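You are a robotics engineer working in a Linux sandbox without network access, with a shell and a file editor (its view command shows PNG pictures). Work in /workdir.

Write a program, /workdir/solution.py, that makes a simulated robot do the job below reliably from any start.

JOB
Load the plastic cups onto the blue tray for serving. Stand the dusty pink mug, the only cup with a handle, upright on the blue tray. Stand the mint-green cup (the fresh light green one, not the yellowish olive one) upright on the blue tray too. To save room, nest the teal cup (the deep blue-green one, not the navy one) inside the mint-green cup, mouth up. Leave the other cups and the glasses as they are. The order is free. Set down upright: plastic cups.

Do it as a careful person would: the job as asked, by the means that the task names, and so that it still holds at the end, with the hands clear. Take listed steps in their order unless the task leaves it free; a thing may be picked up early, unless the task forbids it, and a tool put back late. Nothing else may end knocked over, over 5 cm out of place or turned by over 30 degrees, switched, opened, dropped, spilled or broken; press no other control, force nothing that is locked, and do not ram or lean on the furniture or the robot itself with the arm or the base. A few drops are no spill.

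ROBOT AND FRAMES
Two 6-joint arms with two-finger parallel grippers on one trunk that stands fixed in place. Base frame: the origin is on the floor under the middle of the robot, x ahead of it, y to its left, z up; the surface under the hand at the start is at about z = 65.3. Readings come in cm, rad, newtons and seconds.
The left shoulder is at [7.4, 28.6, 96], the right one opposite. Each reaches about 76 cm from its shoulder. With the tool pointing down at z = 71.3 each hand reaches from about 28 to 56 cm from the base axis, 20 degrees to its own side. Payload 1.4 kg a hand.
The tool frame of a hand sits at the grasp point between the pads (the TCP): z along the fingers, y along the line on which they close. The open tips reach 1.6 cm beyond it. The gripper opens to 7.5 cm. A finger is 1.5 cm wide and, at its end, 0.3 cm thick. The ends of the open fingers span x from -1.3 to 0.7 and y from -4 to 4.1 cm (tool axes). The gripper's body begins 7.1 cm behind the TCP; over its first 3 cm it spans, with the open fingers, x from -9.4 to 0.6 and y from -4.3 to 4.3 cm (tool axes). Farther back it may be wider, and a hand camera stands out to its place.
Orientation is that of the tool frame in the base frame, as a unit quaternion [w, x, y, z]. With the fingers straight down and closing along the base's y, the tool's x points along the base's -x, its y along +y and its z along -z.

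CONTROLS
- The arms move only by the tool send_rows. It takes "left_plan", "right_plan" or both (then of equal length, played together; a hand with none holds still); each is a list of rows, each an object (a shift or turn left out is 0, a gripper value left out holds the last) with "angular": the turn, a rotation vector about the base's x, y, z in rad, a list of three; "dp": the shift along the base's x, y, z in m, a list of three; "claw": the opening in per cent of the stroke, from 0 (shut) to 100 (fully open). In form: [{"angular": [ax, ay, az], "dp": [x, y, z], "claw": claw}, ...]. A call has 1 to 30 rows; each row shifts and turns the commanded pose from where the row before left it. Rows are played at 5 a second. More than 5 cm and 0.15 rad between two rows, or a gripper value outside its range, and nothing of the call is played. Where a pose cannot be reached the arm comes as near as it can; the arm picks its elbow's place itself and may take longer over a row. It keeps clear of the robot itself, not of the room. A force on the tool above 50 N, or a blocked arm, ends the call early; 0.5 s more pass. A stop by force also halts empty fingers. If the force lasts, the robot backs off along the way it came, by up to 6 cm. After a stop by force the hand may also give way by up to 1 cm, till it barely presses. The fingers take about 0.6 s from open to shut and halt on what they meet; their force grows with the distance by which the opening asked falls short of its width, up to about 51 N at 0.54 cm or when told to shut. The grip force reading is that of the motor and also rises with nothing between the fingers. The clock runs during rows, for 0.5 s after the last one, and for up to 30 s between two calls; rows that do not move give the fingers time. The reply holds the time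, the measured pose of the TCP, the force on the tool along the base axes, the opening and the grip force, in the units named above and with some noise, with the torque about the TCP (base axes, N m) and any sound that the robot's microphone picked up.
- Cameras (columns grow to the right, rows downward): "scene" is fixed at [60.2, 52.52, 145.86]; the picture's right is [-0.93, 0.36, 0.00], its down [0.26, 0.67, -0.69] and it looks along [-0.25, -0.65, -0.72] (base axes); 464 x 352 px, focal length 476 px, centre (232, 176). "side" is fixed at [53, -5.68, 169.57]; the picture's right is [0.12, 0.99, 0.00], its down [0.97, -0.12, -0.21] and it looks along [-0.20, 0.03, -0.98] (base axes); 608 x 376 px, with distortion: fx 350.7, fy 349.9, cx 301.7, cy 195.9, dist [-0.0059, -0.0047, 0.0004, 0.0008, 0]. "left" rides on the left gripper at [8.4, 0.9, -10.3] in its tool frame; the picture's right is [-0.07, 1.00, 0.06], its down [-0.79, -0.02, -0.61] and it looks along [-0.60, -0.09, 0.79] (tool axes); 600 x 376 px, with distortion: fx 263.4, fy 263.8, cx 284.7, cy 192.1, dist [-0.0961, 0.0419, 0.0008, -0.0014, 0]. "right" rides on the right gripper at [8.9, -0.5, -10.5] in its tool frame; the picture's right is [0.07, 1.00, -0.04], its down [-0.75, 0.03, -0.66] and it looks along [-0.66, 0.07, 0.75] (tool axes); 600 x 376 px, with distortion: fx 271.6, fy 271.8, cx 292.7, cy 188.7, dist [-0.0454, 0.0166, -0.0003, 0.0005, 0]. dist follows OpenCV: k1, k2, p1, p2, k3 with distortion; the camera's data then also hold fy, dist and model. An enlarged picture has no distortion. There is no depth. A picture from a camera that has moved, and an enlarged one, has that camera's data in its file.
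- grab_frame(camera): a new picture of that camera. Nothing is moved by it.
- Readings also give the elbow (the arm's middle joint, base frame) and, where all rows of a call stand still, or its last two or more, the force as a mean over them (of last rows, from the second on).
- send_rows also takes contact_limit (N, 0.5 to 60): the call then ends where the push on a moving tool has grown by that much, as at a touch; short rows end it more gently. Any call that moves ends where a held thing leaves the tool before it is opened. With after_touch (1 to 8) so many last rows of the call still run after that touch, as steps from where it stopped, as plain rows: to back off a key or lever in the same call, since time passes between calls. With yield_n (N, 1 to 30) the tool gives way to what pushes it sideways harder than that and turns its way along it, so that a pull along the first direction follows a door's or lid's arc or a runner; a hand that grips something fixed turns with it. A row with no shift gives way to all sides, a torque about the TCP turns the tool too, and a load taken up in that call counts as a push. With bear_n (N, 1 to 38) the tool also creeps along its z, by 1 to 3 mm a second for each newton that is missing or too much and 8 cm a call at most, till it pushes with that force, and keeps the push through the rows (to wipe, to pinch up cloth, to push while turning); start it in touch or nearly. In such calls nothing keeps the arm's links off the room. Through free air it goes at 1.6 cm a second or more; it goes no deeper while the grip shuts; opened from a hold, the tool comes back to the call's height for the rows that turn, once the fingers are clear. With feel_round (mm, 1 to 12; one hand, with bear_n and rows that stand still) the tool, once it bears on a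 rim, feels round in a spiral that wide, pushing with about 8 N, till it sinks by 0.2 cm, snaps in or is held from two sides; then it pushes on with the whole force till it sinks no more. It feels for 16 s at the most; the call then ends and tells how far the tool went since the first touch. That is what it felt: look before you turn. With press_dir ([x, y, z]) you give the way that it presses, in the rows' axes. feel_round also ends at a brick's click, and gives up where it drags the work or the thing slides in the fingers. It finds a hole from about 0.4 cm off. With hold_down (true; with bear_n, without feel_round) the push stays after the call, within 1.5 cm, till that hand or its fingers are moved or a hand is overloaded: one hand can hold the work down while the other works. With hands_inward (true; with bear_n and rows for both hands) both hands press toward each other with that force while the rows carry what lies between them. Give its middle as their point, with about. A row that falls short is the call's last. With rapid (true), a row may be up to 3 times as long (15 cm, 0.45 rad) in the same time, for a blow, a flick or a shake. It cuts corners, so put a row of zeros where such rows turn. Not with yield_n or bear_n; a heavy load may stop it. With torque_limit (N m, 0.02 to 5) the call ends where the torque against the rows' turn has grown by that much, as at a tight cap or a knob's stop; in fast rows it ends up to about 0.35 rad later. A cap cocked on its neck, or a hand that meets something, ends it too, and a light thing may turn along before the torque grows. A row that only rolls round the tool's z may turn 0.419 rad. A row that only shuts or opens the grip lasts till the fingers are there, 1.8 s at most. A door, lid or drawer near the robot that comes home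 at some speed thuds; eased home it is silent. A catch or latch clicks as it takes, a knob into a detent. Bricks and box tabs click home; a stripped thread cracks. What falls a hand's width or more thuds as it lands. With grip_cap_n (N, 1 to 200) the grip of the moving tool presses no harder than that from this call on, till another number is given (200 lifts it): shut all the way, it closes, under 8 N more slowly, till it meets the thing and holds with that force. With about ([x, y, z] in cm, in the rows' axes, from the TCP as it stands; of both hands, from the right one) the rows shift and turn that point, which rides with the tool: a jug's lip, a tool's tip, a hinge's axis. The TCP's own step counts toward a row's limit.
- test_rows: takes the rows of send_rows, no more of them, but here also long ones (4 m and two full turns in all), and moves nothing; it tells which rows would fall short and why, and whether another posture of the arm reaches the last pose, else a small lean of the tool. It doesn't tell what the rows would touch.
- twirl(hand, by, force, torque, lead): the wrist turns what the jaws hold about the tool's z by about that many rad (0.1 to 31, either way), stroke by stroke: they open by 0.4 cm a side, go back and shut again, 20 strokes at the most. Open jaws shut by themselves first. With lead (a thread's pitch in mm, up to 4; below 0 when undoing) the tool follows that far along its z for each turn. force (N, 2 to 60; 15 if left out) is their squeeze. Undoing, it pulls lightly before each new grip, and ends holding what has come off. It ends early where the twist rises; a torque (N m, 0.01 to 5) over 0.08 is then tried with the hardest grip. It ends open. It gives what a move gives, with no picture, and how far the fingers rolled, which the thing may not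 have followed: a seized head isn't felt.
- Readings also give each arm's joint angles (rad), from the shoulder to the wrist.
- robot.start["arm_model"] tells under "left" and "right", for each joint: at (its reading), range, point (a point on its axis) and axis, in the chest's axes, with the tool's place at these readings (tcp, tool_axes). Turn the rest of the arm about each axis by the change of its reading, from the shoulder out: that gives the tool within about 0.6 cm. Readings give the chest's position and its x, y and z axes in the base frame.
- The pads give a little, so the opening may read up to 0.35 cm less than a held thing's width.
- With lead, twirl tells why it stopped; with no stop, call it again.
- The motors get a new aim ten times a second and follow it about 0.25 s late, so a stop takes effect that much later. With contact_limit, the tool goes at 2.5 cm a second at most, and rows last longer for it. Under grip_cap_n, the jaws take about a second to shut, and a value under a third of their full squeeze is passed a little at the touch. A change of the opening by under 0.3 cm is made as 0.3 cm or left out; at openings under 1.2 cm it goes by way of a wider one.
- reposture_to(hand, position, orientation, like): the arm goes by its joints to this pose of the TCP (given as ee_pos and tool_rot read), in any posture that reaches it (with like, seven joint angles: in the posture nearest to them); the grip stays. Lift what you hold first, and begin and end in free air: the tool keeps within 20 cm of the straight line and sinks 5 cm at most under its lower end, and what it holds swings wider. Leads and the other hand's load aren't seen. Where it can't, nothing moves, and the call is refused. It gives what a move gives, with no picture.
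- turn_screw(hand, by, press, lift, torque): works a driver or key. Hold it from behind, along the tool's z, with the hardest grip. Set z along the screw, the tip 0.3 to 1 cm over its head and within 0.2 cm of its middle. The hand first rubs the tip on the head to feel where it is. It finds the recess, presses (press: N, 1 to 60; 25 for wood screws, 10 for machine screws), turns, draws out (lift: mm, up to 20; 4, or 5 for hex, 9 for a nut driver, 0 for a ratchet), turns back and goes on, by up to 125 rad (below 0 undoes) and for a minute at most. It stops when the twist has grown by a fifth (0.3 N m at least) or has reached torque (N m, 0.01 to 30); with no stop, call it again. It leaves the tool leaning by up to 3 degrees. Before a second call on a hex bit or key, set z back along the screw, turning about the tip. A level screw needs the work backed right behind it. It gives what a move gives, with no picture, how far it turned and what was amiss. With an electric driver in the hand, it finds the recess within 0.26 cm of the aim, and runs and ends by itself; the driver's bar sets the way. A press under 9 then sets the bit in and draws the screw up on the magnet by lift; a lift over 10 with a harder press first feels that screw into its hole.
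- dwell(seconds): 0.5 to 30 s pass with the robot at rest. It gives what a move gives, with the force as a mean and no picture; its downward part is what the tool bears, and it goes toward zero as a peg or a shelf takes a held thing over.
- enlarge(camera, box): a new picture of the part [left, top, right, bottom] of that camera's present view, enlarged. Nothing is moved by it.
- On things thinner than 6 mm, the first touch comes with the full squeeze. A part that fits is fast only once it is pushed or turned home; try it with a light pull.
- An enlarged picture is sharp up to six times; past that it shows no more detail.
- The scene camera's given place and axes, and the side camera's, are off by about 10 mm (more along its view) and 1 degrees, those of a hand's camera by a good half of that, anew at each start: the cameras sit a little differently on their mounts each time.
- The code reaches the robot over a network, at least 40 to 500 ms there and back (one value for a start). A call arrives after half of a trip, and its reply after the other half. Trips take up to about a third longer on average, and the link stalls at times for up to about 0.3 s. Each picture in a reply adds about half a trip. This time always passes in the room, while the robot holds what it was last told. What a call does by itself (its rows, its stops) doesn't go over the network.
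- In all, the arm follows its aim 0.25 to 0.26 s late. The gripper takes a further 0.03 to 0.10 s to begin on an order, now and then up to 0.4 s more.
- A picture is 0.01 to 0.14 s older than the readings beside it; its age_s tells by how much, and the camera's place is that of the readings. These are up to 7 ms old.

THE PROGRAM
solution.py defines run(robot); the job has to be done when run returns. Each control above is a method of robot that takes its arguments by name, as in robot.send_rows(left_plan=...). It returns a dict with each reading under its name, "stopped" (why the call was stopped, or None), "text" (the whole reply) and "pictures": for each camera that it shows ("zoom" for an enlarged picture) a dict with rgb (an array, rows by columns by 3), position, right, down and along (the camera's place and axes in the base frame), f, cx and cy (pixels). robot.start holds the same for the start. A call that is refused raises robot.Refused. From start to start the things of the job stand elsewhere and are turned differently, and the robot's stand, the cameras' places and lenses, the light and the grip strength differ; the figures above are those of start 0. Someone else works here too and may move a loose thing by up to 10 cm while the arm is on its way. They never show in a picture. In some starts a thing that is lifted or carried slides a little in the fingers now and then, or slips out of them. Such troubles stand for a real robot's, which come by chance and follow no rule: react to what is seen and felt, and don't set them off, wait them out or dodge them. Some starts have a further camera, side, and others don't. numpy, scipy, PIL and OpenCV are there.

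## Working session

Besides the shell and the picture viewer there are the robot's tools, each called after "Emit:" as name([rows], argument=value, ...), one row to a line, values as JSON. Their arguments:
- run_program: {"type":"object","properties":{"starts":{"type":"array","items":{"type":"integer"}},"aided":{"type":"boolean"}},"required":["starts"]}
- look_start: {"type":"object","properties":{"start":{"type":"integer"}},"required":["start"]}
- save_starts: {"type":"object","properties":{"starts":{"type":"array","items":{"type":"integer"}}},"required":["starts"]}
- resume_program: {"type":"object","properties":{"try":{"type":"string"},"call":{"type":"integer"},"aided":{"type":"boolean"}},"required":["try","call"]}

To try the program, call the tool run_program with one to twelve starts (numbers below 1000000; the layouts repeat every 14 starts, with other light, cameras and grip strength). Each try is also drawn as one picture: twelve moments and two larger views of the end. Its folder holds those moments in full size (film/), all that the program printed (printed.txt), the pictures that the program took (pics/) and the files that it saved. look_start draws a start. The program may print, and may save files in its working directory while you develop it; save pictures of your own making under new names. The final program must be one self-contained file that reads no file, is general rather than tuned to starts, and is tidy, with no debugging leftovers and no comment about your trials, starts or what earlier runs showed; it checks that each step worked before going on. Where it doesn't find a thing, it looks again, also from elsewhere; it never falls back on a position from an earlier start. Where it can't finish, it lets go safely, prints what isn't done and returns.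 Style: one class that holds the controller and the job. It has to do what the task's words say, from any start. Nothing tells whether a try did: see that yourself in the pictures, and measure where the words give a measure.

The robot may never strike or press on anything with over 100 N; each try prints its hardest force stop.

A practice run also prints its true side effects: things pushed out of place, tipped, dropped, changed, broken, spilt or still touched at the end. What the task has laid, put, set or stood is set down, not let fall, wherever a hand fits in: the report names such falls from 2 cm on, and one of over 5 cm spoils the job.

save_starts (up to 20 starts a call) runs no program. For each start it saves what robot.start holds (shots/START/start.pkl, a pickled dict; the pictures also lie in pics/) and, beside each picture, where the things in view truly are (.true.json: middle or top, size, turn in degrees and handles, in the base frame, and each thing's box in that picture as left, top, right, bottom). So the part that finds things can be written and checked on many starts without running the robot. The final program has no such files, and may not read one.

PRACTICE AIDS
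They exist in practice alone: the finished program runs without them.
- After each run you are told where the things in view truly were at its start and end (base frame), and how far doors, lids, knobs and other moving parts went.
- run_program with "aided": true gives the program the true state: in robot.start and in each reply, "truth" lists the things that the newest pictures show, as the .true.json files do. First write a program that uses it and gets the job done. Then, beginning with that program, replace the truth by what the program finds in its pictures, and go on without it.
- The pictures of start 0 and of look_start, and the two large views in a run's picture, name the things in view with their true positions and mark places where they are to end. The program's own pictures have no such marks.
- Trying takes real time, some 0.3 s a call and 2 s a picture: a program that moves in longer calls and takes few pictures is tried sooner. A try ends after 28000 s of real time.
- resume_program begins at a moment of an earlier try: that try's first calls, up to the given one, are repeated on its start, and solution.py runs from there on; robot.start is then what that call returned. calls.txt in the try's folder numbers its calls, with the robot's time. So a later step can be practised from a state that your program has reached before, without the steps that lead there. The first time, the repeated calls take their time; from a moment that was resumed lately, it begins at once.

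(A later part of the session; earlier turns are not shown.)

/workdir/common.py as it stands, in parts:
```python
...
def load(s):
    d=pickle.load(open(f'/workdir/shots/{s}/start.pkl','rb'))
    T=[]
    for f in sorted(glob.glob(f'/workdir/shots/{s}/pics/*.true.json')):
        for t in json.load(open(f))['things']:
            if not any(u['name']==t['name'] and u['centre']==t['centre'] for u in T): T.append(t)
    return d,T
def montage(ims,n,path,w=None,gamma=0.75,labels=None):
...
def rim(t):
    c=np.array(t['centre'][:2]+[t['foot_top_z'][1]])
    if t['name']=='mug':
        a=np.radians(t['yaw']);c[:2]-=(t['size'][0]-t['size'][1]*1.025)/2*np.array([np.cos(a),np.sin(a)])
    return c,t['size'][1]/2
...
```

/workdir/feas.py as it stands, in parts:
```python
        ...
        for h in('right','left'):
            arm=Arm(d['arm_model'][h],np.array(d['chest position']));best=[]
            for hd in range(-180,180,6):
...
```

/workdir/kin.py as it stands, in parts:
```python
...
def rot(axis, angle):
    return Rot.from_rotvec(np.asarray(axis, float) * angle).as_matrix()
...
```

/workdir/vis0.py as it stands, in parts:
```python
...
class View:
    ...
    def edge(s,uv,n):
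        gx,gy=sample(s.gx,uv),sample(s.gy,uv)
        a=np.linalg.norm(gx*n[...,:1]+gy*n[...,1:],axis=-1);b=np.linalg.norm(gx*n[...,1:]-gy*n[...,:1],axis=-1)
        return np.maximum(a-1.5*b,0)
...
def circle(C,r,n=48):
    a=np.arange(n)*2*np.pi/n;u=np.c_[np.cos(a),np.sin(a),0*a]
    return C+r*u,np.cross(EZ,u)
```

```bash
cd /workdir; mkdir -p src; cat > src/a_head.py <<'E'
"""Load the mug and the mint cup onto the blue tray and nest the teal cup in the mint one.

Lengths are in cm and angles in rad, in the base frame. A pose is (position, rotation matrix).
Cups are modelled as cones whose place is the middle of the rim. They are too wide for the
gripper, so they are pinched by the wall, one finger inside and one outside.
"""
from types import SimpleNamespace as Record

import cv2
import numpy as np
from scipy.optimize import least_squares
from scipy.spatial.transform import Rotation

EX, EY, EZ = np.eye(3)
DEG = np.pi / 180
E
cat > src/c_vision.py <<'E'


# ---------------------------------------------------------------- pictures

def make_view(picture):
    """A pinhole view with its smoothed colours and its edge field (angles doubled)."""
    rgb = cv2.GaussianBlur(np.asarray(picture["rgb"], np.float32), (0, 0), 1.0)
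    logs = np.log(rgb + 20)
    gx, gy = cv2.Sobel(logs, -1, 1, 0) / 8, cv2.Sobel(logs, -1, 0, 1) / 8
    field = np.dstack([(gx * gx - gy * gy).sum(2), 2 * (gx * gy).sum(2)])
    field = cv2.GaussianBlur(field, (0, 0), 0.8)
    field /= np.sqrt(np.linalg.norm(field, axis=2, keepdims=True)) + 1e-6
    axes = np.array([picture[key] for key in ("right", "down", "along")], float).T
    return Record(rgb=rgb, field=field, blind=np.zeros(rgb.shape[:2], np.uint8),
                  pos=np.array(picture["position"], float), rot=axes, f=picture["f"],
                  centre=np.array([picture["cx"], picture["cy"]]) - 0.5)


def project(view, points):
    local = (points - view.pos) @ view.rot
    return view.centre + view.f * local[..., :2] / np.maximum(local[..., 2:], 0.5)


def rays(view, pixels):
    flat = (pixels - view.centre) / view.f
    return np.concatenate([flat, np.ones_like(flat[..., :1])], -1) @ view.rot.T


def on_level(view, pixels, z):
    """Where the pixels' rays meet the level plane at height z."""
    along = rays(view, pixels)
    return view.pos + along * (z - view.pos[2]) / np.minimum(along[..., 2:], -1e-3)


def sample(image, pixels, outside=0):
    flat = np.asarray(pixels, np.float32).reshape(-1, 2)
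    padded = np.vstack([flat, np.zeros((512 - len(flat) % 512, 2), np.float32)])
    values = cv2.remap(image, np.clip(padded, -9, 9999).reshape(-1, 512, 2), None,
                       cv2.INTER_LINEAR, borderValue=outside)
    channels = image.shape[2:]
    return values.reshape((-1,) + channels)[:len(flat)].reshape(np.shape(pixels)[:-1] + channels)


def unmasked(mask, pixels):
    return sample(mask, pixels, outside=1) == 0


def fill_hull(mask, view, points, grow=1):
    points = points[(points - view.pos) @ view.rot[:, 2] > 1]
    if len(points) > 2:
        hull = cv2.convexHull(np.round(project(view, points)).astype(np.int32))
        cv2.fillConvexPoly(mask, hull, 1)
        cv2.polylines(mask, [hull], True, 1, grow)


def edge_along(field, way):
    """Edge contrast, and its agreement (0 to 1) with a line that runs the given way."""
    u, v = way[..., 0], way[..., 1]
    contrast = np.hypot(field[..., 0], field[..., 1])
    agree = (field[..., 0] * (v * v - u * u) - 2 * field[..., 1] * u * v)
    agree = np.maximum(agree / (contrast * (u * u + v * v) + 1e-12), 0)
    return contrast, np.square(np.square(agree))


def edge_score(field, way):
    contrast, agree = edge_along(field, way)
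    return agree * contrast / (contrast + FAINT_EDGE)


def ring(count):
    angles = np.arange(count) * 2 * np.pi / count
    return np.c_[np.cos(angles), np.sin(angles), np.zeros(count)]


def level_grid(z, step):
    xs, ys = np.arange(*AREA_X, step), np.arange(*AREA_Y, step)
    return np.dstack(np.meshgrid(xs, ys, [z], indexing="ij"))


def rim_votes(view, z, radii, step=0.2):
    """For each radius and place on a level plane, how much of such a circle shows as an edge."""
    grid = level_grid(z, step)
    pixels = project(view, grid).astype(np.float32)
    field = sample(view.field, pixels) * unmasked(view.blind, pixels)[..., None]
    along_x, along_y = np.gradient(pixels, axis=(0, 1))
    spokes, pad = ring(32).astype(np.float32), int(max(radii) / step) + 2
    scores = [np.pad(edge_score(field, c * along_y - s * along_x), pad) for c, s, _ in spokes[:16]]
    rows, columns = grid.shape[:2]
    votes = np.zeros((len(radii), rows, columns), np.float32)
    for vote, radius in zip(votes, radii):
        for k, (i, j, _) in enumerate(np.round(spokes * radius / step).astype(int) + pad):
            vote += scores[k % 16][i:i + rows, j:j + columns]
    return grid, votes / len(spokes)


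def trace_rim(view, centre, radius):
    """Refine a level circle on the edges close to it."""
    spokes, offsets = ring(60), np.linspace(-0.1, 0.1, 17)
    for _ in range(3):
        reach = radius * (1 + offsets)
        points = centre + spokes[:, None] * reach[:, None]
        pixels = project(view, points)
        way = project(view, points + 0.01 * np.cross(EZ, spokes)[:, None]) - pixels
        strength = np.multiply(*edge_along(sample(view.field, pixels), way))
        strength *= unmasked(view.blind, pixels)
        best, peak = strength.argmax(1), strength.max(1)
        weight = peak / (peak + FAINT_EDGE) * (1.02 - (offsets[best] / 0.1) ** 2)
        basis = np.c_[spokes[:, :2], np.ones(len(spokes))] * weight[:, None]
        change = np.linalg.lstsq(basis, (reach[best] - radius) * weight, rcond=0.05)[0]
        centre, radius = centre + [change[0], change[1], 0], radius + change[2]
    return centre, radius


def table_colour(view, z):
    """The colour of the bare top, which is grey and serves as the white balance."""
    grid = level_grid(z, 1.0)
    pixels = project(view, grid[(abs(grid[..., 0] - 42) < 22) & (abs(grid[..., 1] + 12) < 16)])
    colours = sample(view.rgb, pixels)[unmasked(view.blind, pixels)]
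    if len(colours) < 30:
        colours = view.rgb.reshape(-1, 3)[::50]
    return np.median(colours[colours[:, 0] >= np.median(colours[:, 0])], axis=0)


def shade(view, colours):
    """Colours as logs relative to the top: lightness, red over green, blue over green."""
    logs = np.log(colours / view.grey + 0.04)
    return np.stack([logs.mean(-1), logs[..., 0] - logs[..., 1], logs[..., 2] - logs[..., 1]], -1)


def mouth_shade(view, centre, radius):
    """The shade of what shows inside a rim."""
    pixels = project(view, centre + np.vstack([ring(40) * radius * k for k in (0.4, 0.6, 0.72, 0.84)]))
    colours = sample(view.rgb, pixels)[unmasked(view.blind, pixels)]
    return shade(view, colours.mean(0)) if len(colours) > 40 else np.zeros(3)


def find_rims(view, z, radii):
    """All clear circles of the view, as they would lie on the level plane at z."""
    grid, votes = rim_votes(view, z, radii)
    best = votes.max(0)
    peaks = np.argwhere((best == cv2.dilate(best, np.ones((7, 7)))) & (best > RIM_VOTE))
    rims = []
    for i, j in sorted(peaks, key=lambda peak: -best[tuple(peak)])[:60]:
        centre, radius = trace_rim(view, grid[i, j], radii[votes[:, i, j].argmax()])
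        if all(np.linalg.norm(centre - rim.pos) > 0.9 * rim.r for rim in rims):
            rims.append(Record(pos=centre, r=radius, vote=best[i, j], view=view,
                               pixels=project(view, centre + radius * ring(6)),
                               shade=mouth_shade(view, centre, radius)))
    return rims
E
cat > src/b_const.py <<'E'
AREA_X, AREA_Y = (10, 92), (-46, 48)
FAINT_EDGE = 0.02
RIM_VOTE = 0.33
E
cat > dev.py <<'E'
from common import *
for f in sorted(glob.glob('/workdir/src/*.py')): exec(compile(open(f).read(),f,'exec'))
np.set_printoptions(precision=2,suppress=True,linewidth=170)
def und(pic):
    if 'dist' not in pic: return pic
    K=np.array([[pic['f'],0,pic['cx']-.5],[0,pic['fy'],pic['cy']-.5],[0,0,1]]);K2=K.copy();K2[1,1]=pic['f']
    return dict(pic,rgb=cv2.undistort(pic['rgb'],K,np.array(pic['dist']),None,K2))
def dots(im,uv,c=(255,255,0)):
    for u in np.clip(uv,-99,9999): cv2.circle(im,tuple(int(x) for x in np.round(u)),0,c)
E
cat > t1.py <<'E'
from dev import *
import time
ims=[];rows=[];lab=[]
for f in sorted(glob.glob('runs/00[356]_*/log.pkl')):
    L=pickle.load(open(f,'rb'));T=[]
    for t in L['truth'][:4]+[t for e in L['log'] if e['tag'] in('view','area','full') for t in e['truth']]:
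        if t['name']!='tray' and not any(u['centre']==t['centre'] for u in T): T.append(dict(t))
    T[2]['name']='teal';z=T[1]['foot_top_z'][1]
    for e in L['log']:
        if e['tag'] not in('view','area'): continue
        pic=und(e['pic']);v=make_view(pic);v.grey=table_colour(v,z-9.5);t0=time.time()
        R=find_rims(v,z,np.arange(2.4,5.6,.16));im=pic['rgb'].copy()
        for r in R:
            dots(im,project(v,r.pos+r.r*ring(40)),(255,255,0) if r.vote>.45 else (255,0,0))
            d=[np.linalg.norm(on_level(v,project(v,rim(t)[0]),z)-r.pos) for t in T];k=np.argmin(d)
            ok=d[k]<3.3 and ('glass' in T[k]['name'] or abs(r.r/rim(T[k])[1]-1)<.13)
            rows.append((T[k]['name'] if ok else 'none',e['cam'],r.vote,*r.shade))
        if '006' in f and e['cam']!='side':ims.append(im);lab.append(f[5:16])
print(time.time()-t0)
montage(ims[:12],4,'v/a.png',w=480,labels=lab)
for n in sorted({r[0] for r in rows}):
    A=np.array([r[2:] for r in rows if r[0]==n and (r[2]>.42)]);print(n[:12],len(A),*np.percentile(A,[5,50,95],axis=0).T)
E
python3 t1.py
```

```text
0.12880706787109375
dark grey pl 36 [0.57 0.83 0.93] [-2.68 -1.8  -1.18] [-0.06 -0.03  0.02] [-0.01  0.09  0.13]
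dimpled glas 2 [0.46 0.54 0.61] [0.08 0.11 0.14] [-0.01  0.04  0.09] [-0.02 -0.    0.01]
faceted glas 68 [0.46 0.62 0.82] [-0.49 -0.17  0.25] [-0.09 -0.    0.04] [-0.09  0.    0.08]
floral glass 58 [0.46 0.71 0.85] [-0.45 -0.16  0.13] [-0.1   0.    0.04] [-0.05  0.01  0.12]
mint plastic 62 [0.68 0.82 0.9 ] [-1.89 -1.11 -0.56] [-0.6  -0.42 -0.32] [-0.6  -0.43 -0.31]
mug 52 [0.61 0.92 0.96] [-2.86 -2.49 -1.6 ] [0.12 0.26 0.41] [-0.07 -0.01  0.04]
navy plastic 59 [0.61 0.82 0.93] [-2.86 -2.39 -1.73] [-0.16 -0.1  -0.02] [0.11 0.26 0.34]
none 518 [0.42 0.48 0.84] [-2.61 -0.86  0.16] [-0.43  0.01  0.23] [-0.5   0.01  0.17]
olive plasti 43 [0.61 0.83 0.93] [-2.13 -1.45 -0.9 ] [-0.11 -0.07 -0.  ] [-0.79 -0.57 -0.37]
pale grey pl 60 [0.65 0.79 0.87] [-1.89 -0.92 -0.58] [-0.1  -0.06 -0.02] [0.04 0.11 0.15]
plain highba 33 [0.48 0.7  0.83] [-0.31 -0.09  0.25] [-0.02  0.01  0.13] [-0.2  -0.01  0.02]
plastic cup 60 [0.5  0.8  0.94] [-3.01 -2.77 -2.11] [-0.04 -0.01  0.02] [-0.01  0.02  0.07]
short glass 48 [0.44 0.6  0.87] [-0.27 -0.08  0.17] [-0.04  0.    0.06] [-0.06 -0.03  0.01]
slim glass 62 [0.47 0.71 0.87] [-0.51 -0.15  0.2 ] [-0.04 -0.    0.04] [-0.06  0.01  0.15]
teal 71 [0.6  0.86 0.93] [-2.62 -2.09 -1.43] [-0.83 -0.68 -0.42] [0.03 0.11 0.18]
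```

View /workdir/v/a.png

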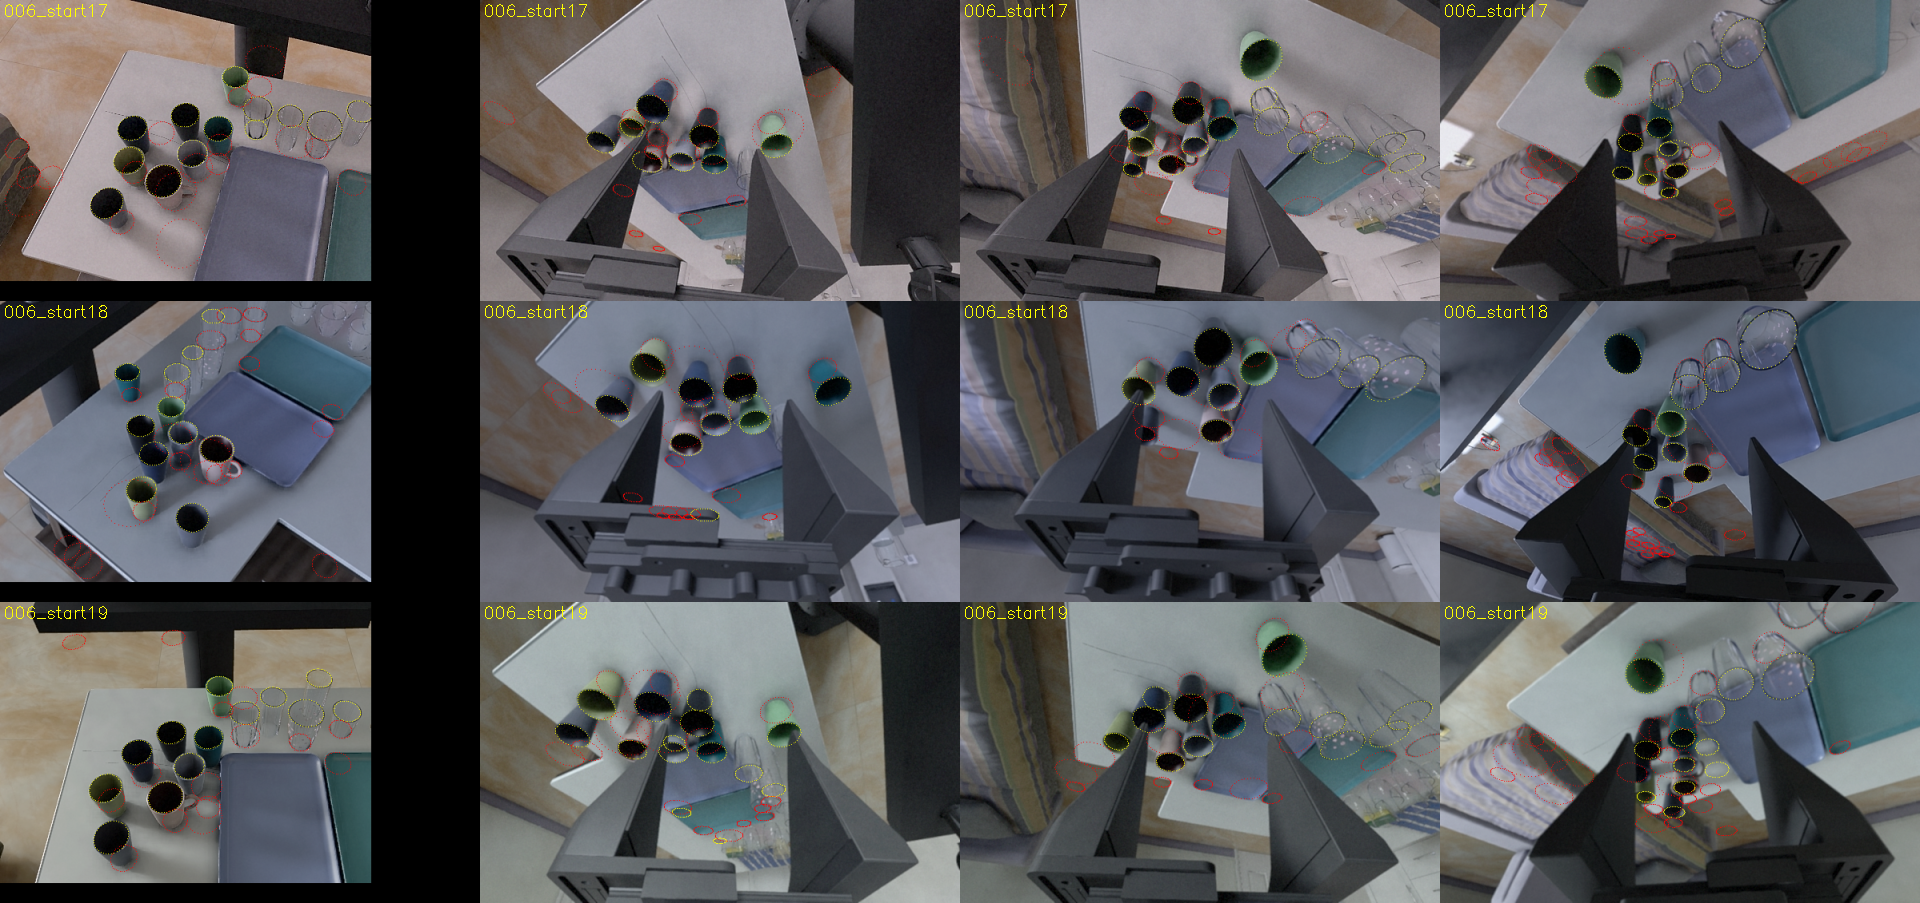

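```bash
cd /workdir && ls && ls src runs && cat src/*.py && cat dev.py && cat common.py
```

```text
aided.py
cal.py
common.py
dev.py
feas.py
g.py
kin.py
pics
probe_base.py
runs
sh.py
shots
solution.py
src
start0
t1.py
v
vis0.py
runs:
002_start0
003_start0
003_start10
003_start2
003_start6
003_start7
004_start3
005_start1
006_start16
006_start17
006_start18
006_start19
006_start20
006_start21
006_start22
006_start23
007_start16
007_start20
008_start19
009_start19
010_start19

src:
a_head.py
b_const.py
c_vision.py
"""Load the mug and the mint cup onto the blue tray and nest the teal cup in the mint one.

Lengths are in cm and angles in rad, in the base frame. A pose is (position, rotation matrix).
Cups are modelled as cones whose place is the middle of the rim. They are too wide for the
gripper, so they are pinched by the wall, one finger inside and one outside.
"""
from types import SimpleNamespace as Record

import cv2
import numpy as np
from scipy.optimize import least_squares
from scipy.spatial.transform import Rotation

EX, EY, EZ = np.eye(3)
DEG = np.pi / 180
AREA_X, AREA_Y = (10, 92), (-46, 48)
FAINT_EDGE = 0.02
RIM_VOTE = 0.33


# ---------------------------------------------------------------- pictures

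def make_view(picture):
    """A pinhole view with its smoothed colours and its edge field (angles doubled)."""
    rgb = cv2.GaussianBlur(np.asarray(picture["rgb"], np.float32), (0, 0), 1.0)
    logs = np.log(rgb + 20)
    gx, gy = cv2.Sobel(logs, -1, 1, 0) / 8, cv2.Sobel(logs, -1, 0, 1) / 8
    field = np.dstack([(gx * gx - gy * gy).sum(2), 2 * (gx * gy).sum(2)])
    field = cv2.GaussianBlur(field, (0, 0), 0.8)
    field /= np.sqrt(np.linalg.norm(field, axis=2, keepdims=True)) + 1e-6
    axes = np.array([picture[key] for key in ("right", "down", "along")], float).T
    return Record(rgb=rgb, field=field, blind=np.zeros(rgb.shape[:2], np.uint8),
                  pos=np.array(picture["position"], float), rot=axes, f=picture["f"],
                  centre=np.array([picture["cx"], picture["cy"]]) - 0.5)


def project(view, points):
    local = (points - view.pos) @ view.rot
    return view.centre + view.f * local[..., :2] / np.maximum(local[..., 2:], 0.5)


def rays(view, pixels):
    flat = (pixels - view.centre) / view.f
    return np.concatenate([flat, np.ones_like(flat[..., :1])], -1) @ view.rot.T


def on_level(view, pixels, z):
    """Where the pixels' rays meet the level plane at height z."""
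    along = rays(view, pixels)
    return view.pos + along * (z - view.pos[2]) / np.minimum(along[..., 2:], -1e-3)


def sample(image, pixels, outside=0):
    flat = np.asarray(pixels, np.float32).reshape(-1, 2)
    padded = np.vstack([flat, np.zeros((512 - len(flat) % 512, 2), np.float32)])
    values = cv2.remap(image, np.clip(padded, -9, 9999).reshape(-1, 512, 2), None,
                       cv2.INTER_LINEAR, borderValue=outside)
    channels = image.shape[2:]
    return values.reshape((-1,) + channels)[:len(flat)].reshape(np.shape(pixels)[:-1] + channels)


def unmasked(mask, pixels):
    return sample(mask, pixels, outside=1) == 0


def fill_hull(mask, view, points, grow=1):
    points = points[(points - view.pos) @ view.rot[:, 2] > 1]
    if len(points) > 2:
        hull = cv2.convexHull(np.round(project(view, points)).astype(np.int32))
        cv2.fillConvexPoly(mask, hull, 1)
        cv2.polylines(mask, [hull], True, 1, grow)


def edge_along(field, way):
    """Edge contrast, and its agreement (0 to 1) with a line that runs the given way."""
    u, v = way[..., 0], way[..., 1]
    contrast = np.hypot(field[..., 0], field[..., 1])
    agree = (field[..., 0] * (v * v - u * u) - 2 * field[..., 1] * u * v)
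    agree = np.maximum(agree / (contrast * (u * u + v * v) + 1e-12), 0)
    return contrast, np.square(np.square(agree))


def edge_score(field, way):
    contrast, agree = edge_along(field, way)
    return agree * contrast / (contrast + FAINT_EDGE)


def ring(count):
    angles = np.arange(count) * 2 * np.pi / count
    return np.c_[np.cos(angles), np.sin(angles), np.zeros(count)]


def level_grid(z, step):
    xs, ys = np.arange(*AREA_X, step), np.arange(*AREA_Y, step)
    return np.dstack(np.meshgrid(xs, ys, [z], indexing="ij"))


def rim_votes(view, z, radii, step=0.2):
    """For each radius and place on a level plane, how much of such a circle shows as an edge."""
    grid = level_grid(z, step)
    pixels = project(view, grid).astype(np.float32)
    field = sample(view.field, pixels) * unmasked(view.blind, pixels)[..., None]
    along_x, along_y = np.gradient(pixels, axis=(0, 1))
    spokes, pad = ring(32).astype(np.float32), int(max(radii) / step) + 2
    scores = [np.pad(edge_score(field, c * along_y - s * along_x), pad) for c, s, _ in spokes[:16]]
    rows, columns = grid.shape[:2]
    votes = np.zeros((len(radii), rows, columns), np.float32)
    for vote, radius in zip(votes, radii):
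        for k, (i, j, _) in enumerate(np.round(spokes * radius / step).astype(int) + pad):
            vote += scores[k % 16][i:i + rows, j:j + columns]
    return grid, votes / len(spokes)


def trace_rim(view, centre, radius):
    """Refine a level circle on the edges close to it."""
    spokes, offsets = ring(60), np.linspace(-0.1, 0.1, 17)
    for _ in range(3):
        reach = radius * (1 + offsets)
        points = centre + spokes[:, None] * reach[:, None]
        pixels = project(view, points)
        way = project(view, points + 0.01 * np.cross(EZ, spokes)[:, None]) - pixels
        strength = np.multiply(*edge_along(sample(view.field, pixels), way))
        strength *= unmasked(view.blind, pixels)
        best, peak = strength.argmax(1), strength.max(1)
        weight = peak / (peak + FAINT_EDGE) * (1.02 - (offsets[best] / 0.1) ** 2)
        basis = np.c_[spokes[:, :2], np.ones(len(spokes))] * weight[:, None]
        change = np.linalg.lstsq(basis, (reach[best] - radius) * weight, rcond=0.05)[0]
        centre, radius = centre + [change[0], change[1], 0], radius + change[2]
    return centre, radius


def table_colour(view, z):
    """The colour of the bare top, which is grey and serves as the white balance."""
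    grid = level_grid(z, 1.0)
    pixels = project(view, grid[(abs(grid[..., 0] - 42) < 22) & (abs(grid[..., 1] + 12) < 16)])
    colours = sample(view.rgb, pixels)[unmasked(view.blind, pixels)]
    if len(colours) < 30:
        colours = view.rgb.reshape(-1, 3)[::50]
    return np.median(colours[colours[:, 0] >= np.median(colours[:, 0])], axis=0)


def shade(view, colours):
    """Colours as logs relative to the top: lightness, red over green, blue over green."""
    logs = np.log(colours / view.grey + 0.04)
    return np.stack([logs.mean(-1), logs[..., 0] - logs[..., 1], logs[..., 2] - logs[..., 1]], -1)


def mouth_shade(view, centre, radius):
    """The shade of what shows inside a rim."""
    pixels = project(view, centre + np.vstack([ring(40) * radius * k for k in (0.4, 0.6, 0.72, 0.84)]))
    colours = sample(view.rgb, pixels)[unmasked(view.blind, pixels)]
    return shade(view, colours.mean(0)) if len(colours) > 40 else np.zeros(3)


def find_rims(view, z, radii):
    """All clear circles of the view, as they would lie on the level plane at z."""
    grid, votes = rim_votes(view, z, radii)
    best = votes.max(0)
    peaks = np.argwhere((best == cv2.dilate(best, np.ones((7, 7)))) & (best > RIM_VOTE))
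    rims = []
    for i, j in sorted(peaks, key=lambda peak: -best[tuple(peak)])[:60]:
        centre, radius = trace_rim(view, grid[i, j], radii[votes[:, i, j].argmax()])
        if all(np.linalg.norm(centre - rim.pos) > 0.9 * rim.r for rim in rims):
            rims.append(Record(pos=centre, r=radius, vote=best[i, j], view=view,
                               pixels=project(view, centre + radius * ring(6)),
                               shade=mouth_shade(view, centre, radius)))
    return rims
from common import *
for f in sorted(glob.glob('/workdir/src/*.py')): exec(compile(open(f).read(),f,'exec'))
np.set_printoptions(precision=2,suppress=True,linewidth=170)
def und(pic):
    if 'dist' not in pic: return pic
    K=np.array([[pic['f'],0,pic['cx']-.5],[0,pic['fy'],pic['cy']-.5],[0,0,1]]);K2=K.copy();K2[1,1]=pic['f']
    return dict(pic,rgb=cv2.undistort(pic['rgb'],K,np.array(pic['dist']),None,K2))
def dots(im,uv,c=(255,255,0)):
    for u in np.clip(uv,-99,9999): cv2.circle(im,tuple(int(x) for x in np.round(u)),0,c)
import pickle, json, glob, numpy as np, cv2
def load(s):
    d=pickle.load(open(f'/workdir/shots/{s}/start.pkl','rb'))
    T=[]
    for f in sorted(glob.glob(f'/workdir/shots/{s}/pics/*.true.json')):
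        for t in json.load(open(f))['things']:
            if not any(u['name']==t['name'] and u['centre']==t['centre'] for u in T): T.append(t)
    return d,T
def montage(ims,n,path,w=None,gamma=0.75,labels=None):
    out=[]
    H=max(i.shape[0] for i in ims);W=max(i.shape[1] for i in ims)
    for k,im in enumerate(ims):
        c=np.zeros((H,W,3),np.uint8);c[:im.shape[0],:im.shape[1]]=(255*(im/255.)**gamma).astype(np.uint8)[...,::-1]
        if w: c=cv2.resize(c,(w,int(H*w/W)),interpolation=cv2.INTER_AREA)
        cv2.putText(c,str(labels[k] if labels else k),(3,16),0,.55,(0,255,255),1);out.append(c)
    while len(out)%n: out.append(out[0]*0)
    cv2.imwrite(path,np.vstack([np.hstack(out[i:i+n]) for i in range(0,len(out),n)]))
def rd(f): return cv2.imread(f)[...,::-1].copy()
def rim(t):
    c=np.array(t['centre'][:2]+[t['foot_top_z'][1]])
    if t['name']=='mug':
        a=np.radians(t['yaw']);c[:2]-=(t['size'][0]-t['size'][1]*1.025)/2*np.array([np.cos(a),np.sin(a)])
    return c,t['size'][1]/2
def alltruth(s):
    import os
    s%=14;T=[]
    src=[load(k)[1] for k in range(s,200,14) if os.path.exists(f'/workdir/shots/{k}')]
    src+=[pickle.load(open(f,'rb'))['truth'] for f in glob.glob(f'/workdir/runs/00[34]_start{s}/log.pkl')]
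    for l in src:
        for t in l:
            if not any(u['name']==t['name'] and u['centre']==t['centre'] for u in T): T.append(t)
    return T
```

```bash
cd /workdir && cat kin.py probe_base.py aided.py
```

```text
import numpy as np
from scipy.spatial.transform import Rotation as Rot
def rot(axis, angle):
    return Rot.from_rotvec(np.asarray(axis, float) * angle).as_matrix()
EX, EY, EZ = np.eye(3)
def rx(a):
    c, s = np.cos(a), np.sin(a); return np.array([[1, 0, 0], [0, c, -s], [0, s, c]])
def ry(a):
    c, s = np.cos(a), np.sin(a); return np.array([[c, 0, s], [0, 1, 0], [-s, 0, c]])
def rz(a):
    c, s = np.cos(a), np.sin(a); return np.array([[c, -s, 0], [s, c, 0], [0, 0, 1]])
class Arm:
    """Closed-form kinematics; angles are (base, shoulder, elbow, wrist pitch, wrist yaw, roll)."""
    def __init__(self, model, chest):
        pts = np.array(model["point"], float); axes = np.array(model["axis"], float)
        at = model["at"]; tool = np.array(model["tool_axes"], float).T
        self.origin = np.array([pts[0, 0], pts[0, 1], pts[1, 2]]) + chest
        self.lead = np.linalg.norm(pts[1, :2] - pts[0, :2])
        self.upper = np.linalg.norm(pts[3] - pts[1])
        fore = pts[4] - pts[3]
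        self.fore = np.linalg.norm(fore)
        out = np.cross(axes[1], EZ)
        self.crank = np.arctan2(fore @ out, fore[2]) - at[1] - at[3]
        wrist = pts[5] + axes[5] * ((pts[6] - pts[5]) @ axes[5])
        self.neck = np.linalg.norm(wrist - pts[4])
        self.wrist_in_tool = tool.T @ (wrist - model["tcp"])
        self.range = np.array(model["range"], float)[[0, 1, 3, 4, 5, 6]]
        self.range[0] = [-2.5, 2.5]
        self.range[4] -= np.pi / 2
    def forward(self, q):
        a, b, c = q[1], q[1] + q[2] + self.crank, q[1] + q[2] + q[3]
        lengths = np.array([self.upper, self.fore, self.neck])
        wrist = np.array([self.lead + lengths @ np.sin([a, b, c]), 0, lengths @ np.cos([a, b, c])])
        R = rz(q[0]) @ ry(c) @ rx(q[4]) @ rz(q[5])
        return self.origin + rz(q[0]) @ wrist - R @ self.wrist_in_tool, R
    def inverse(self, p, R):
        w = p + R @ self.wrist_in_tool - self.origin
        base = np.arctan2(w[1], w[0])
        M = rz(-base) @ R
        pitch = np.arctan2(M[0, 2], M[2, 2]) % (2 * np.pi)
        yaw = -np.arcsin(np.clip(M[1, 2], -1, 1))
        roll = np.arctan2(M[1, 0], M[1, 1])
        u = np.hypot(w[0], w[1]) - self.lead - self.neck * np.sin(pitch)
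        v = w[2] - self.neck * np.cos(pitch)
        cos = (u * u + v * v - self.upper ** 2 - self.fore ** 2) / (2 * self.upper * self.fore)
        if abs(cos) > 1: return None
        bend = np.arccos(cos)
        sh = np.arctan2(u, v) - np.arctan2(self.fore * np.sin(bend), self.upper + self.fore * cos)
        el = bend - self.crank
        return np.array([base, sh, el, pitch - sh - el, yaw, roll])
    def margin(self, p, R):
        q = self.inverse(p, R)
        if q is None: return -1.0
        return min(np.min(q - self.range[:, 0]), np.min(self.range[:, 1] - q), (q[2] + self.crank - 0.2))
def tool(heading, tilt, lean=0):
    return rz(heading) @ rx(lean) @ ry(np.pi - tilt)
import pickle
class Ctl:
    def __init__(self, robot):
        self.robot=robot; self.state=robot.start; self.log=[]; self.truth=list(robot.start.get('truth',[]))
        self.arms={h:Arm(robot.start['arm_model'][h],np.array(robot.start['chest position'])) for h in ('left','right')}
    def pose(self,h):
        return np.array(self.state[h+'_ee_pos']),Rot.from_quat(np.roll(self.state[h+'_tool_rot'],-1)).as_matrix()
    def play(self,h,poses,**kw):
        p,R=self.pose(h);rows=[]
        for p1,R1 in poses:
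            rows.append({'dp':((p1-p)/100).tolist(),'angular':Rot.from_matrix(R1@R.T).as_rotvec().tolist()});p,R=p1,R1
        for i in range(0,len(rows),30):
            self.state=self.robot.send_rows(**{h+'_plan':rows[i:i+30]},**kw)
            if self.state['stopped']: print('STOP',self.state['stopped']);return False
        return True
    def line(self,h,p1,R1,step=2.0,**kw):
        p,R=self.pose(h);w=Rot.from_matrix(R1@R.T).as_rotvec()
        n=int(max(np.linalg.norm(p1-p)/step,np.linalg.norm(w)/0.1))+1
        return self.play(h,[(p+(p1-p)*t,Rot.from_rotvec(w*t).as_matrix()@R) for t in np.arange(1,n+1)/n],**kw)
    def swing(self,h,p1,R1):
        a=self.arms[h];p,R=self.pose(h);p1=np.array(p1,float)
        assert a.margin(p1,R1)>0,(h,p1,a.inverse(p1,R1))
        q0,q1=a.inverse(p,R),a.inverse(p1,R1)
        n=int(max(np.linalg.norm(p1-p)/2.5,np.abs(q1-q0).max()/0.06))+1
        return self.play(h,[a.forward(q0+(q1-q0)*t) for t in np.arange(1,n+1)/n])
    def claw(self,h,c,**kw):
        self.state=self.robot.send_rows(**{h+'_plan':[{'claw':c},{}]},**kw)
    def shot(self,tag,cam,box=None):
        r=self.robot.grab_frame(camera=cam) if box is None else self.robot.enlarge(camera=cam,box=[int(b) for b in box])
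        pic=r['pictures'][cam if box is None else 'zoom']
        self.log.append(dict(tag=tag,cam=cam,pic=pic,truth=r.get('truth'),state={k:v for k,v in self.state.items() if k.startswith(('left_','right_'))}))
        for t in r.get('truth',[]):
            if not any(u['name']==t['name'] and u['centre']==t['centre'] for u in self.truth): self.truth.append(t)
        return pic
    def zoom(self,tag,cam,P,half):
        c=self.robot.start['pictures'][cam];d=np.array(P)-c['position'];z=d@c['along']
        u,v,s=c['cx']+c['f']*(d@c['right'])/z,c['cy']+c['f']*(d@c['down'])/z,c['f']*half/z
        H,W=c['rgb'].shape[:2]
        return self.shot(tag,cam,[max(u-s,0),max(v-s,0),min(u+s,W),min(v+s,H)])
    def save(self): pickle.dump(dict(log=self.log,truth=self.truth),open('log.pkl','wb'))
from types import SimpleNamespace as NS
D=np.radians
def hand_points(w):
    P=[]
    for back,x0,th in ((0,-.4,.3),(1.2,-1.3,.45),(2.4,-2.3,.6),(3.6,-3.3,1.),(5,-4.7,1.5),(6.3,-7,1.9),(7,-8.7,2.1),(9,-9.4,2.8)):
        for x in np.linspace(x0,.6,int((.6-x0)/1.5)+2):
            for s in(-1,1): P.append([x,s*(w/2+th),1.6-back,0])
    P+=[[9,0,-11,2.0]]+[[x,0,-11,.7] for x in(0,2,4,6)]+[[-4.4,0,z,3.2] for z in(-10,-13,-17,-21,-24)]
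    return np.array(P)
HP=hand_points(3)
def clear(p,R,O):
    W=p+HP[:,:3]@R.T
    dh=np.linalg.norm(W[:,None,:2]-O[:,:2],axis=2)-O[:,3];dz=W[:,None,2]-O[:,2]
    return (np.hypot(np.maximum(dh,0),np.maximum(dz,0))+np.minimum(np.maximum(dh,dz),0)-HP[:,3:]).min()
def pinch(r,side,tilt,depth=2.3):
    R=tool(0,tilt,-side*D(5))
    t=np.linspace(0,6,40)[:,None];pts=np.vstack([[.6,0,1.6]+t*[0,0,-1],[-.4,0,1.6]+t*[-.8,0,-1]])@R.T
    z=-depth-pts[:,2].min();s=pts[pts[:,2]+z<0,0]
    return np.array([-(s.min()+s.max())/2,side*(r-.2+.085*z),z]),R
def rim(t):
    c=np.array(t['centre'][:2]+[t['foot_top_z'][1]])
    if t['name']=='mug':
        a=np.radians(t['yaw']);c[:2]-=(t['size'][0]-t['size'][1]*1.025)/2*np.array([np.cos(a),np.sin(a)])
    return c,t['size'][1]/2
def run(robot):
    c=Ctl(robot);fixed=[k for k in('scene','side') if k in robot.start['pictures']];FULL=[0,0,600,376]
    park=lambda h:c.swing(h,[19,45*(1 if h=='left' else -1),104],tool(D(50*(1 if h=='left' else -1)),D(20)))
    for h in ('left','right'):
        p,R=c.pose(h);c.line(h,np.array([p[0],p[1],max(p[2],99)]),R);park(h)
    for cam in fixed:
        H,W=robot.start['pictures'][cam]['rgb'].shape[:2];c.shot('full',cam,[0,0,W,H]);c.zoom('area',cam,[48,-5,73],32)
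    for h,views in (('right',[((33,-22,101),55,6),((30,-10,102),10,6)]),('left',[((28,14,102),-30,6)])):
        for P,hd,t in views:
            c.swing(h,P,tool(D(hd),D(t)));c.claw(h,100);c.shot('view',h,FULL)
        c.shot('openz',h,[150,100,450,288]);c.claw(h,0);c.shot('shutz',h,[150,100,450,288]);c.shot('shut',h,FULL);park(h)
    T0=list(c.truth);first=[np.array(t['centre']) for t in T0]
    def now(tag,h):
        c.shot(tag,h,FULL);tr=c.log[-1]['truth'];T0[:4]=tr[:4];p,R=c.pose(h)
        print(tag,round(c.state['time']),p,'w',c.state[h+'_gripper_width'],'F',c.state[h+'_wrist_force'],[(t['centre'],t['tilt']) for t in tr[:4]])
    def go(h,p,R,step=1.5,**kw):
        ok=c.line(h,p,R,step,**kw)
        if ok and np.linalg.norm(c.pose(h)[0]-p)>.15: c.line(h,p,R,step,**kw)
    for i,name in ((2,'mint'),(3,'teal'),(0,'mug')):
        now('before','right');t=T0[i];C,r=rim(t);ht=t['size'][2];table=T0[1]['foot_top_z'][0]
        O=np.array([np.r_[rim(o)[0],rim(o)[1]] for o in T0 if o is not t and o['name']!='tray']);OH=O
        a=D(T0[0]['yaw']);Cm,rm=rim(T0[0]);OH=np.vstack([O]+[np.r_[Cm+np.array([np.cos(a)*(rm+k),np.sin(a)*(rm+k),-1.]),.7] for k in(.5,1.5,2.5)])
        tc=np.array(T0[1]['centre']);spot=tc+({'mint':[-8,-3,0],'mug':[4,-4,0]}.get(name,0));spot[2]=table+.5+ht
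        if name=='teal': spot=rim(T0[2])[0]+[0,0,.305*ht]
        top=table+ht*2.6;cands=[]
        for h,arm in c.arms.items():
            for sg in(-1,1):
                for th in range(0,71,5):
                    off,R0=pinch(r,sg,D(th));sc=[[],[]]
                    for hd in range(-120,121,6):
                        Z=rz(D(hd));R=Z@R0
                        for k,(X,Ob) in enumerate(((C,OH),(spot,O))):
                            p=X+Z@off;m=arm.margin(p,R)
                            if m<.04: continue
                            up=p+[0,0,top-X[2]]
                            if arm.margin(up,R)<.02: d=(arm.origin-up)*[1,1,0];up=up+d/np.linalg.norm(d)*3.5;m=m/2
                            if arm.margin(up,R)<.02: continue
                            sc[k].append((min(clear(p,R,Ob),3)+4*min(m,.5)-(m<.15),hd,up))
                    if sc[0] and sc[1]:
                        a,b=max(sc[0],key=lambda s:s[0]),max(sc[1],key=lambda s:s[0]);cands.append((a[0]+b[0]-abs(th-12)/10,h,sg,th,a,b))
        _,h,sg,th,a,b=max(cands,key=lambda s:s[0]);print('==',name,h,sg,th,a,b)
        off,R0=pinch(r,sg,D(th));Z=rz(D(a[1]));R=Z@R0
        c.claw(h,40,grip_cap_n=20);c.swing(h,a[2],R);now(name+' up',h)
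        go(h,C+Z@off+(a[2]-C-Z@off)*.5,R);now(name+' hover',h)
        C=rim(T0[i])[0];go(h,C+Z@off+[0,0,3.8],R);now(name+' near',h)
        C=rim(T0[i])[0];go(h,C+Z@off,R,.8);now(name+' in',h)
        c.claw(h,0,grip_cap_n=30);now(name+' shut',h)
        c.line(h,C+Z@off+[0,0,3],R,.7);now(name+' lift',h)
        c.line(h,a[2],R,1.5);now(name+' high',h)
        Z2=rz(D(b[1]));R2=Z2@R0;n=int(max(np.linalg.norm(b[2]-a[2])/1.5,abs(b[1]-a[1])/4))+1
        c.play(h,[(a[2]+(b[2]-a[2])*s,rz(D(a[1]+(b[1]-a[1])*s))@R0) for s in np.arange(1,n+1)/n]);now(name+' over',h)
        if name=='teal':
            spot=rim(T0[2])[0]+[0,0,.305*ht];p=spot+Z2@off+[0,0,.7*ht+1.5]
            go(h,p+Z2@[-2,-sg*7,1],R2);now('standoff',h)
            go(h,p,R2);now('aligned',h)
            e=(np.array(T0[2]['centre'])-T0[3]['centre'])*[1,1,0];spot=spot+e;go(h,p+e,R2);now('aligned',h)
            for cam in fixed: c.zoom('aligned',cam,spot,13)
            for dz in(6,4,2,1,0):
                ok=c.line(h,spot+Z2@off+[0,0,dz],R2,.5);now('down%g'%dz,h)
        else:
            go(h,spot+Z2@off+[0,0,2],R2);now(name+' low',h)
            for cam in fixed: c.zoom(name+' low',cam,spot,13)
            c.line(h,spot+Z2@off-[0,0,.4],R2,.3);now(name+' down',h)
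        c.claw(h,30);now(name+' open',h)
        c.line(h,b[2],R2);now(name+' left',h);park(h)
    for cam in fixed: c.zoom('end',cam,[48,-5,73],32);c.zoom('nest',cam,T0[2]['centre'],11)
    c.save()
```

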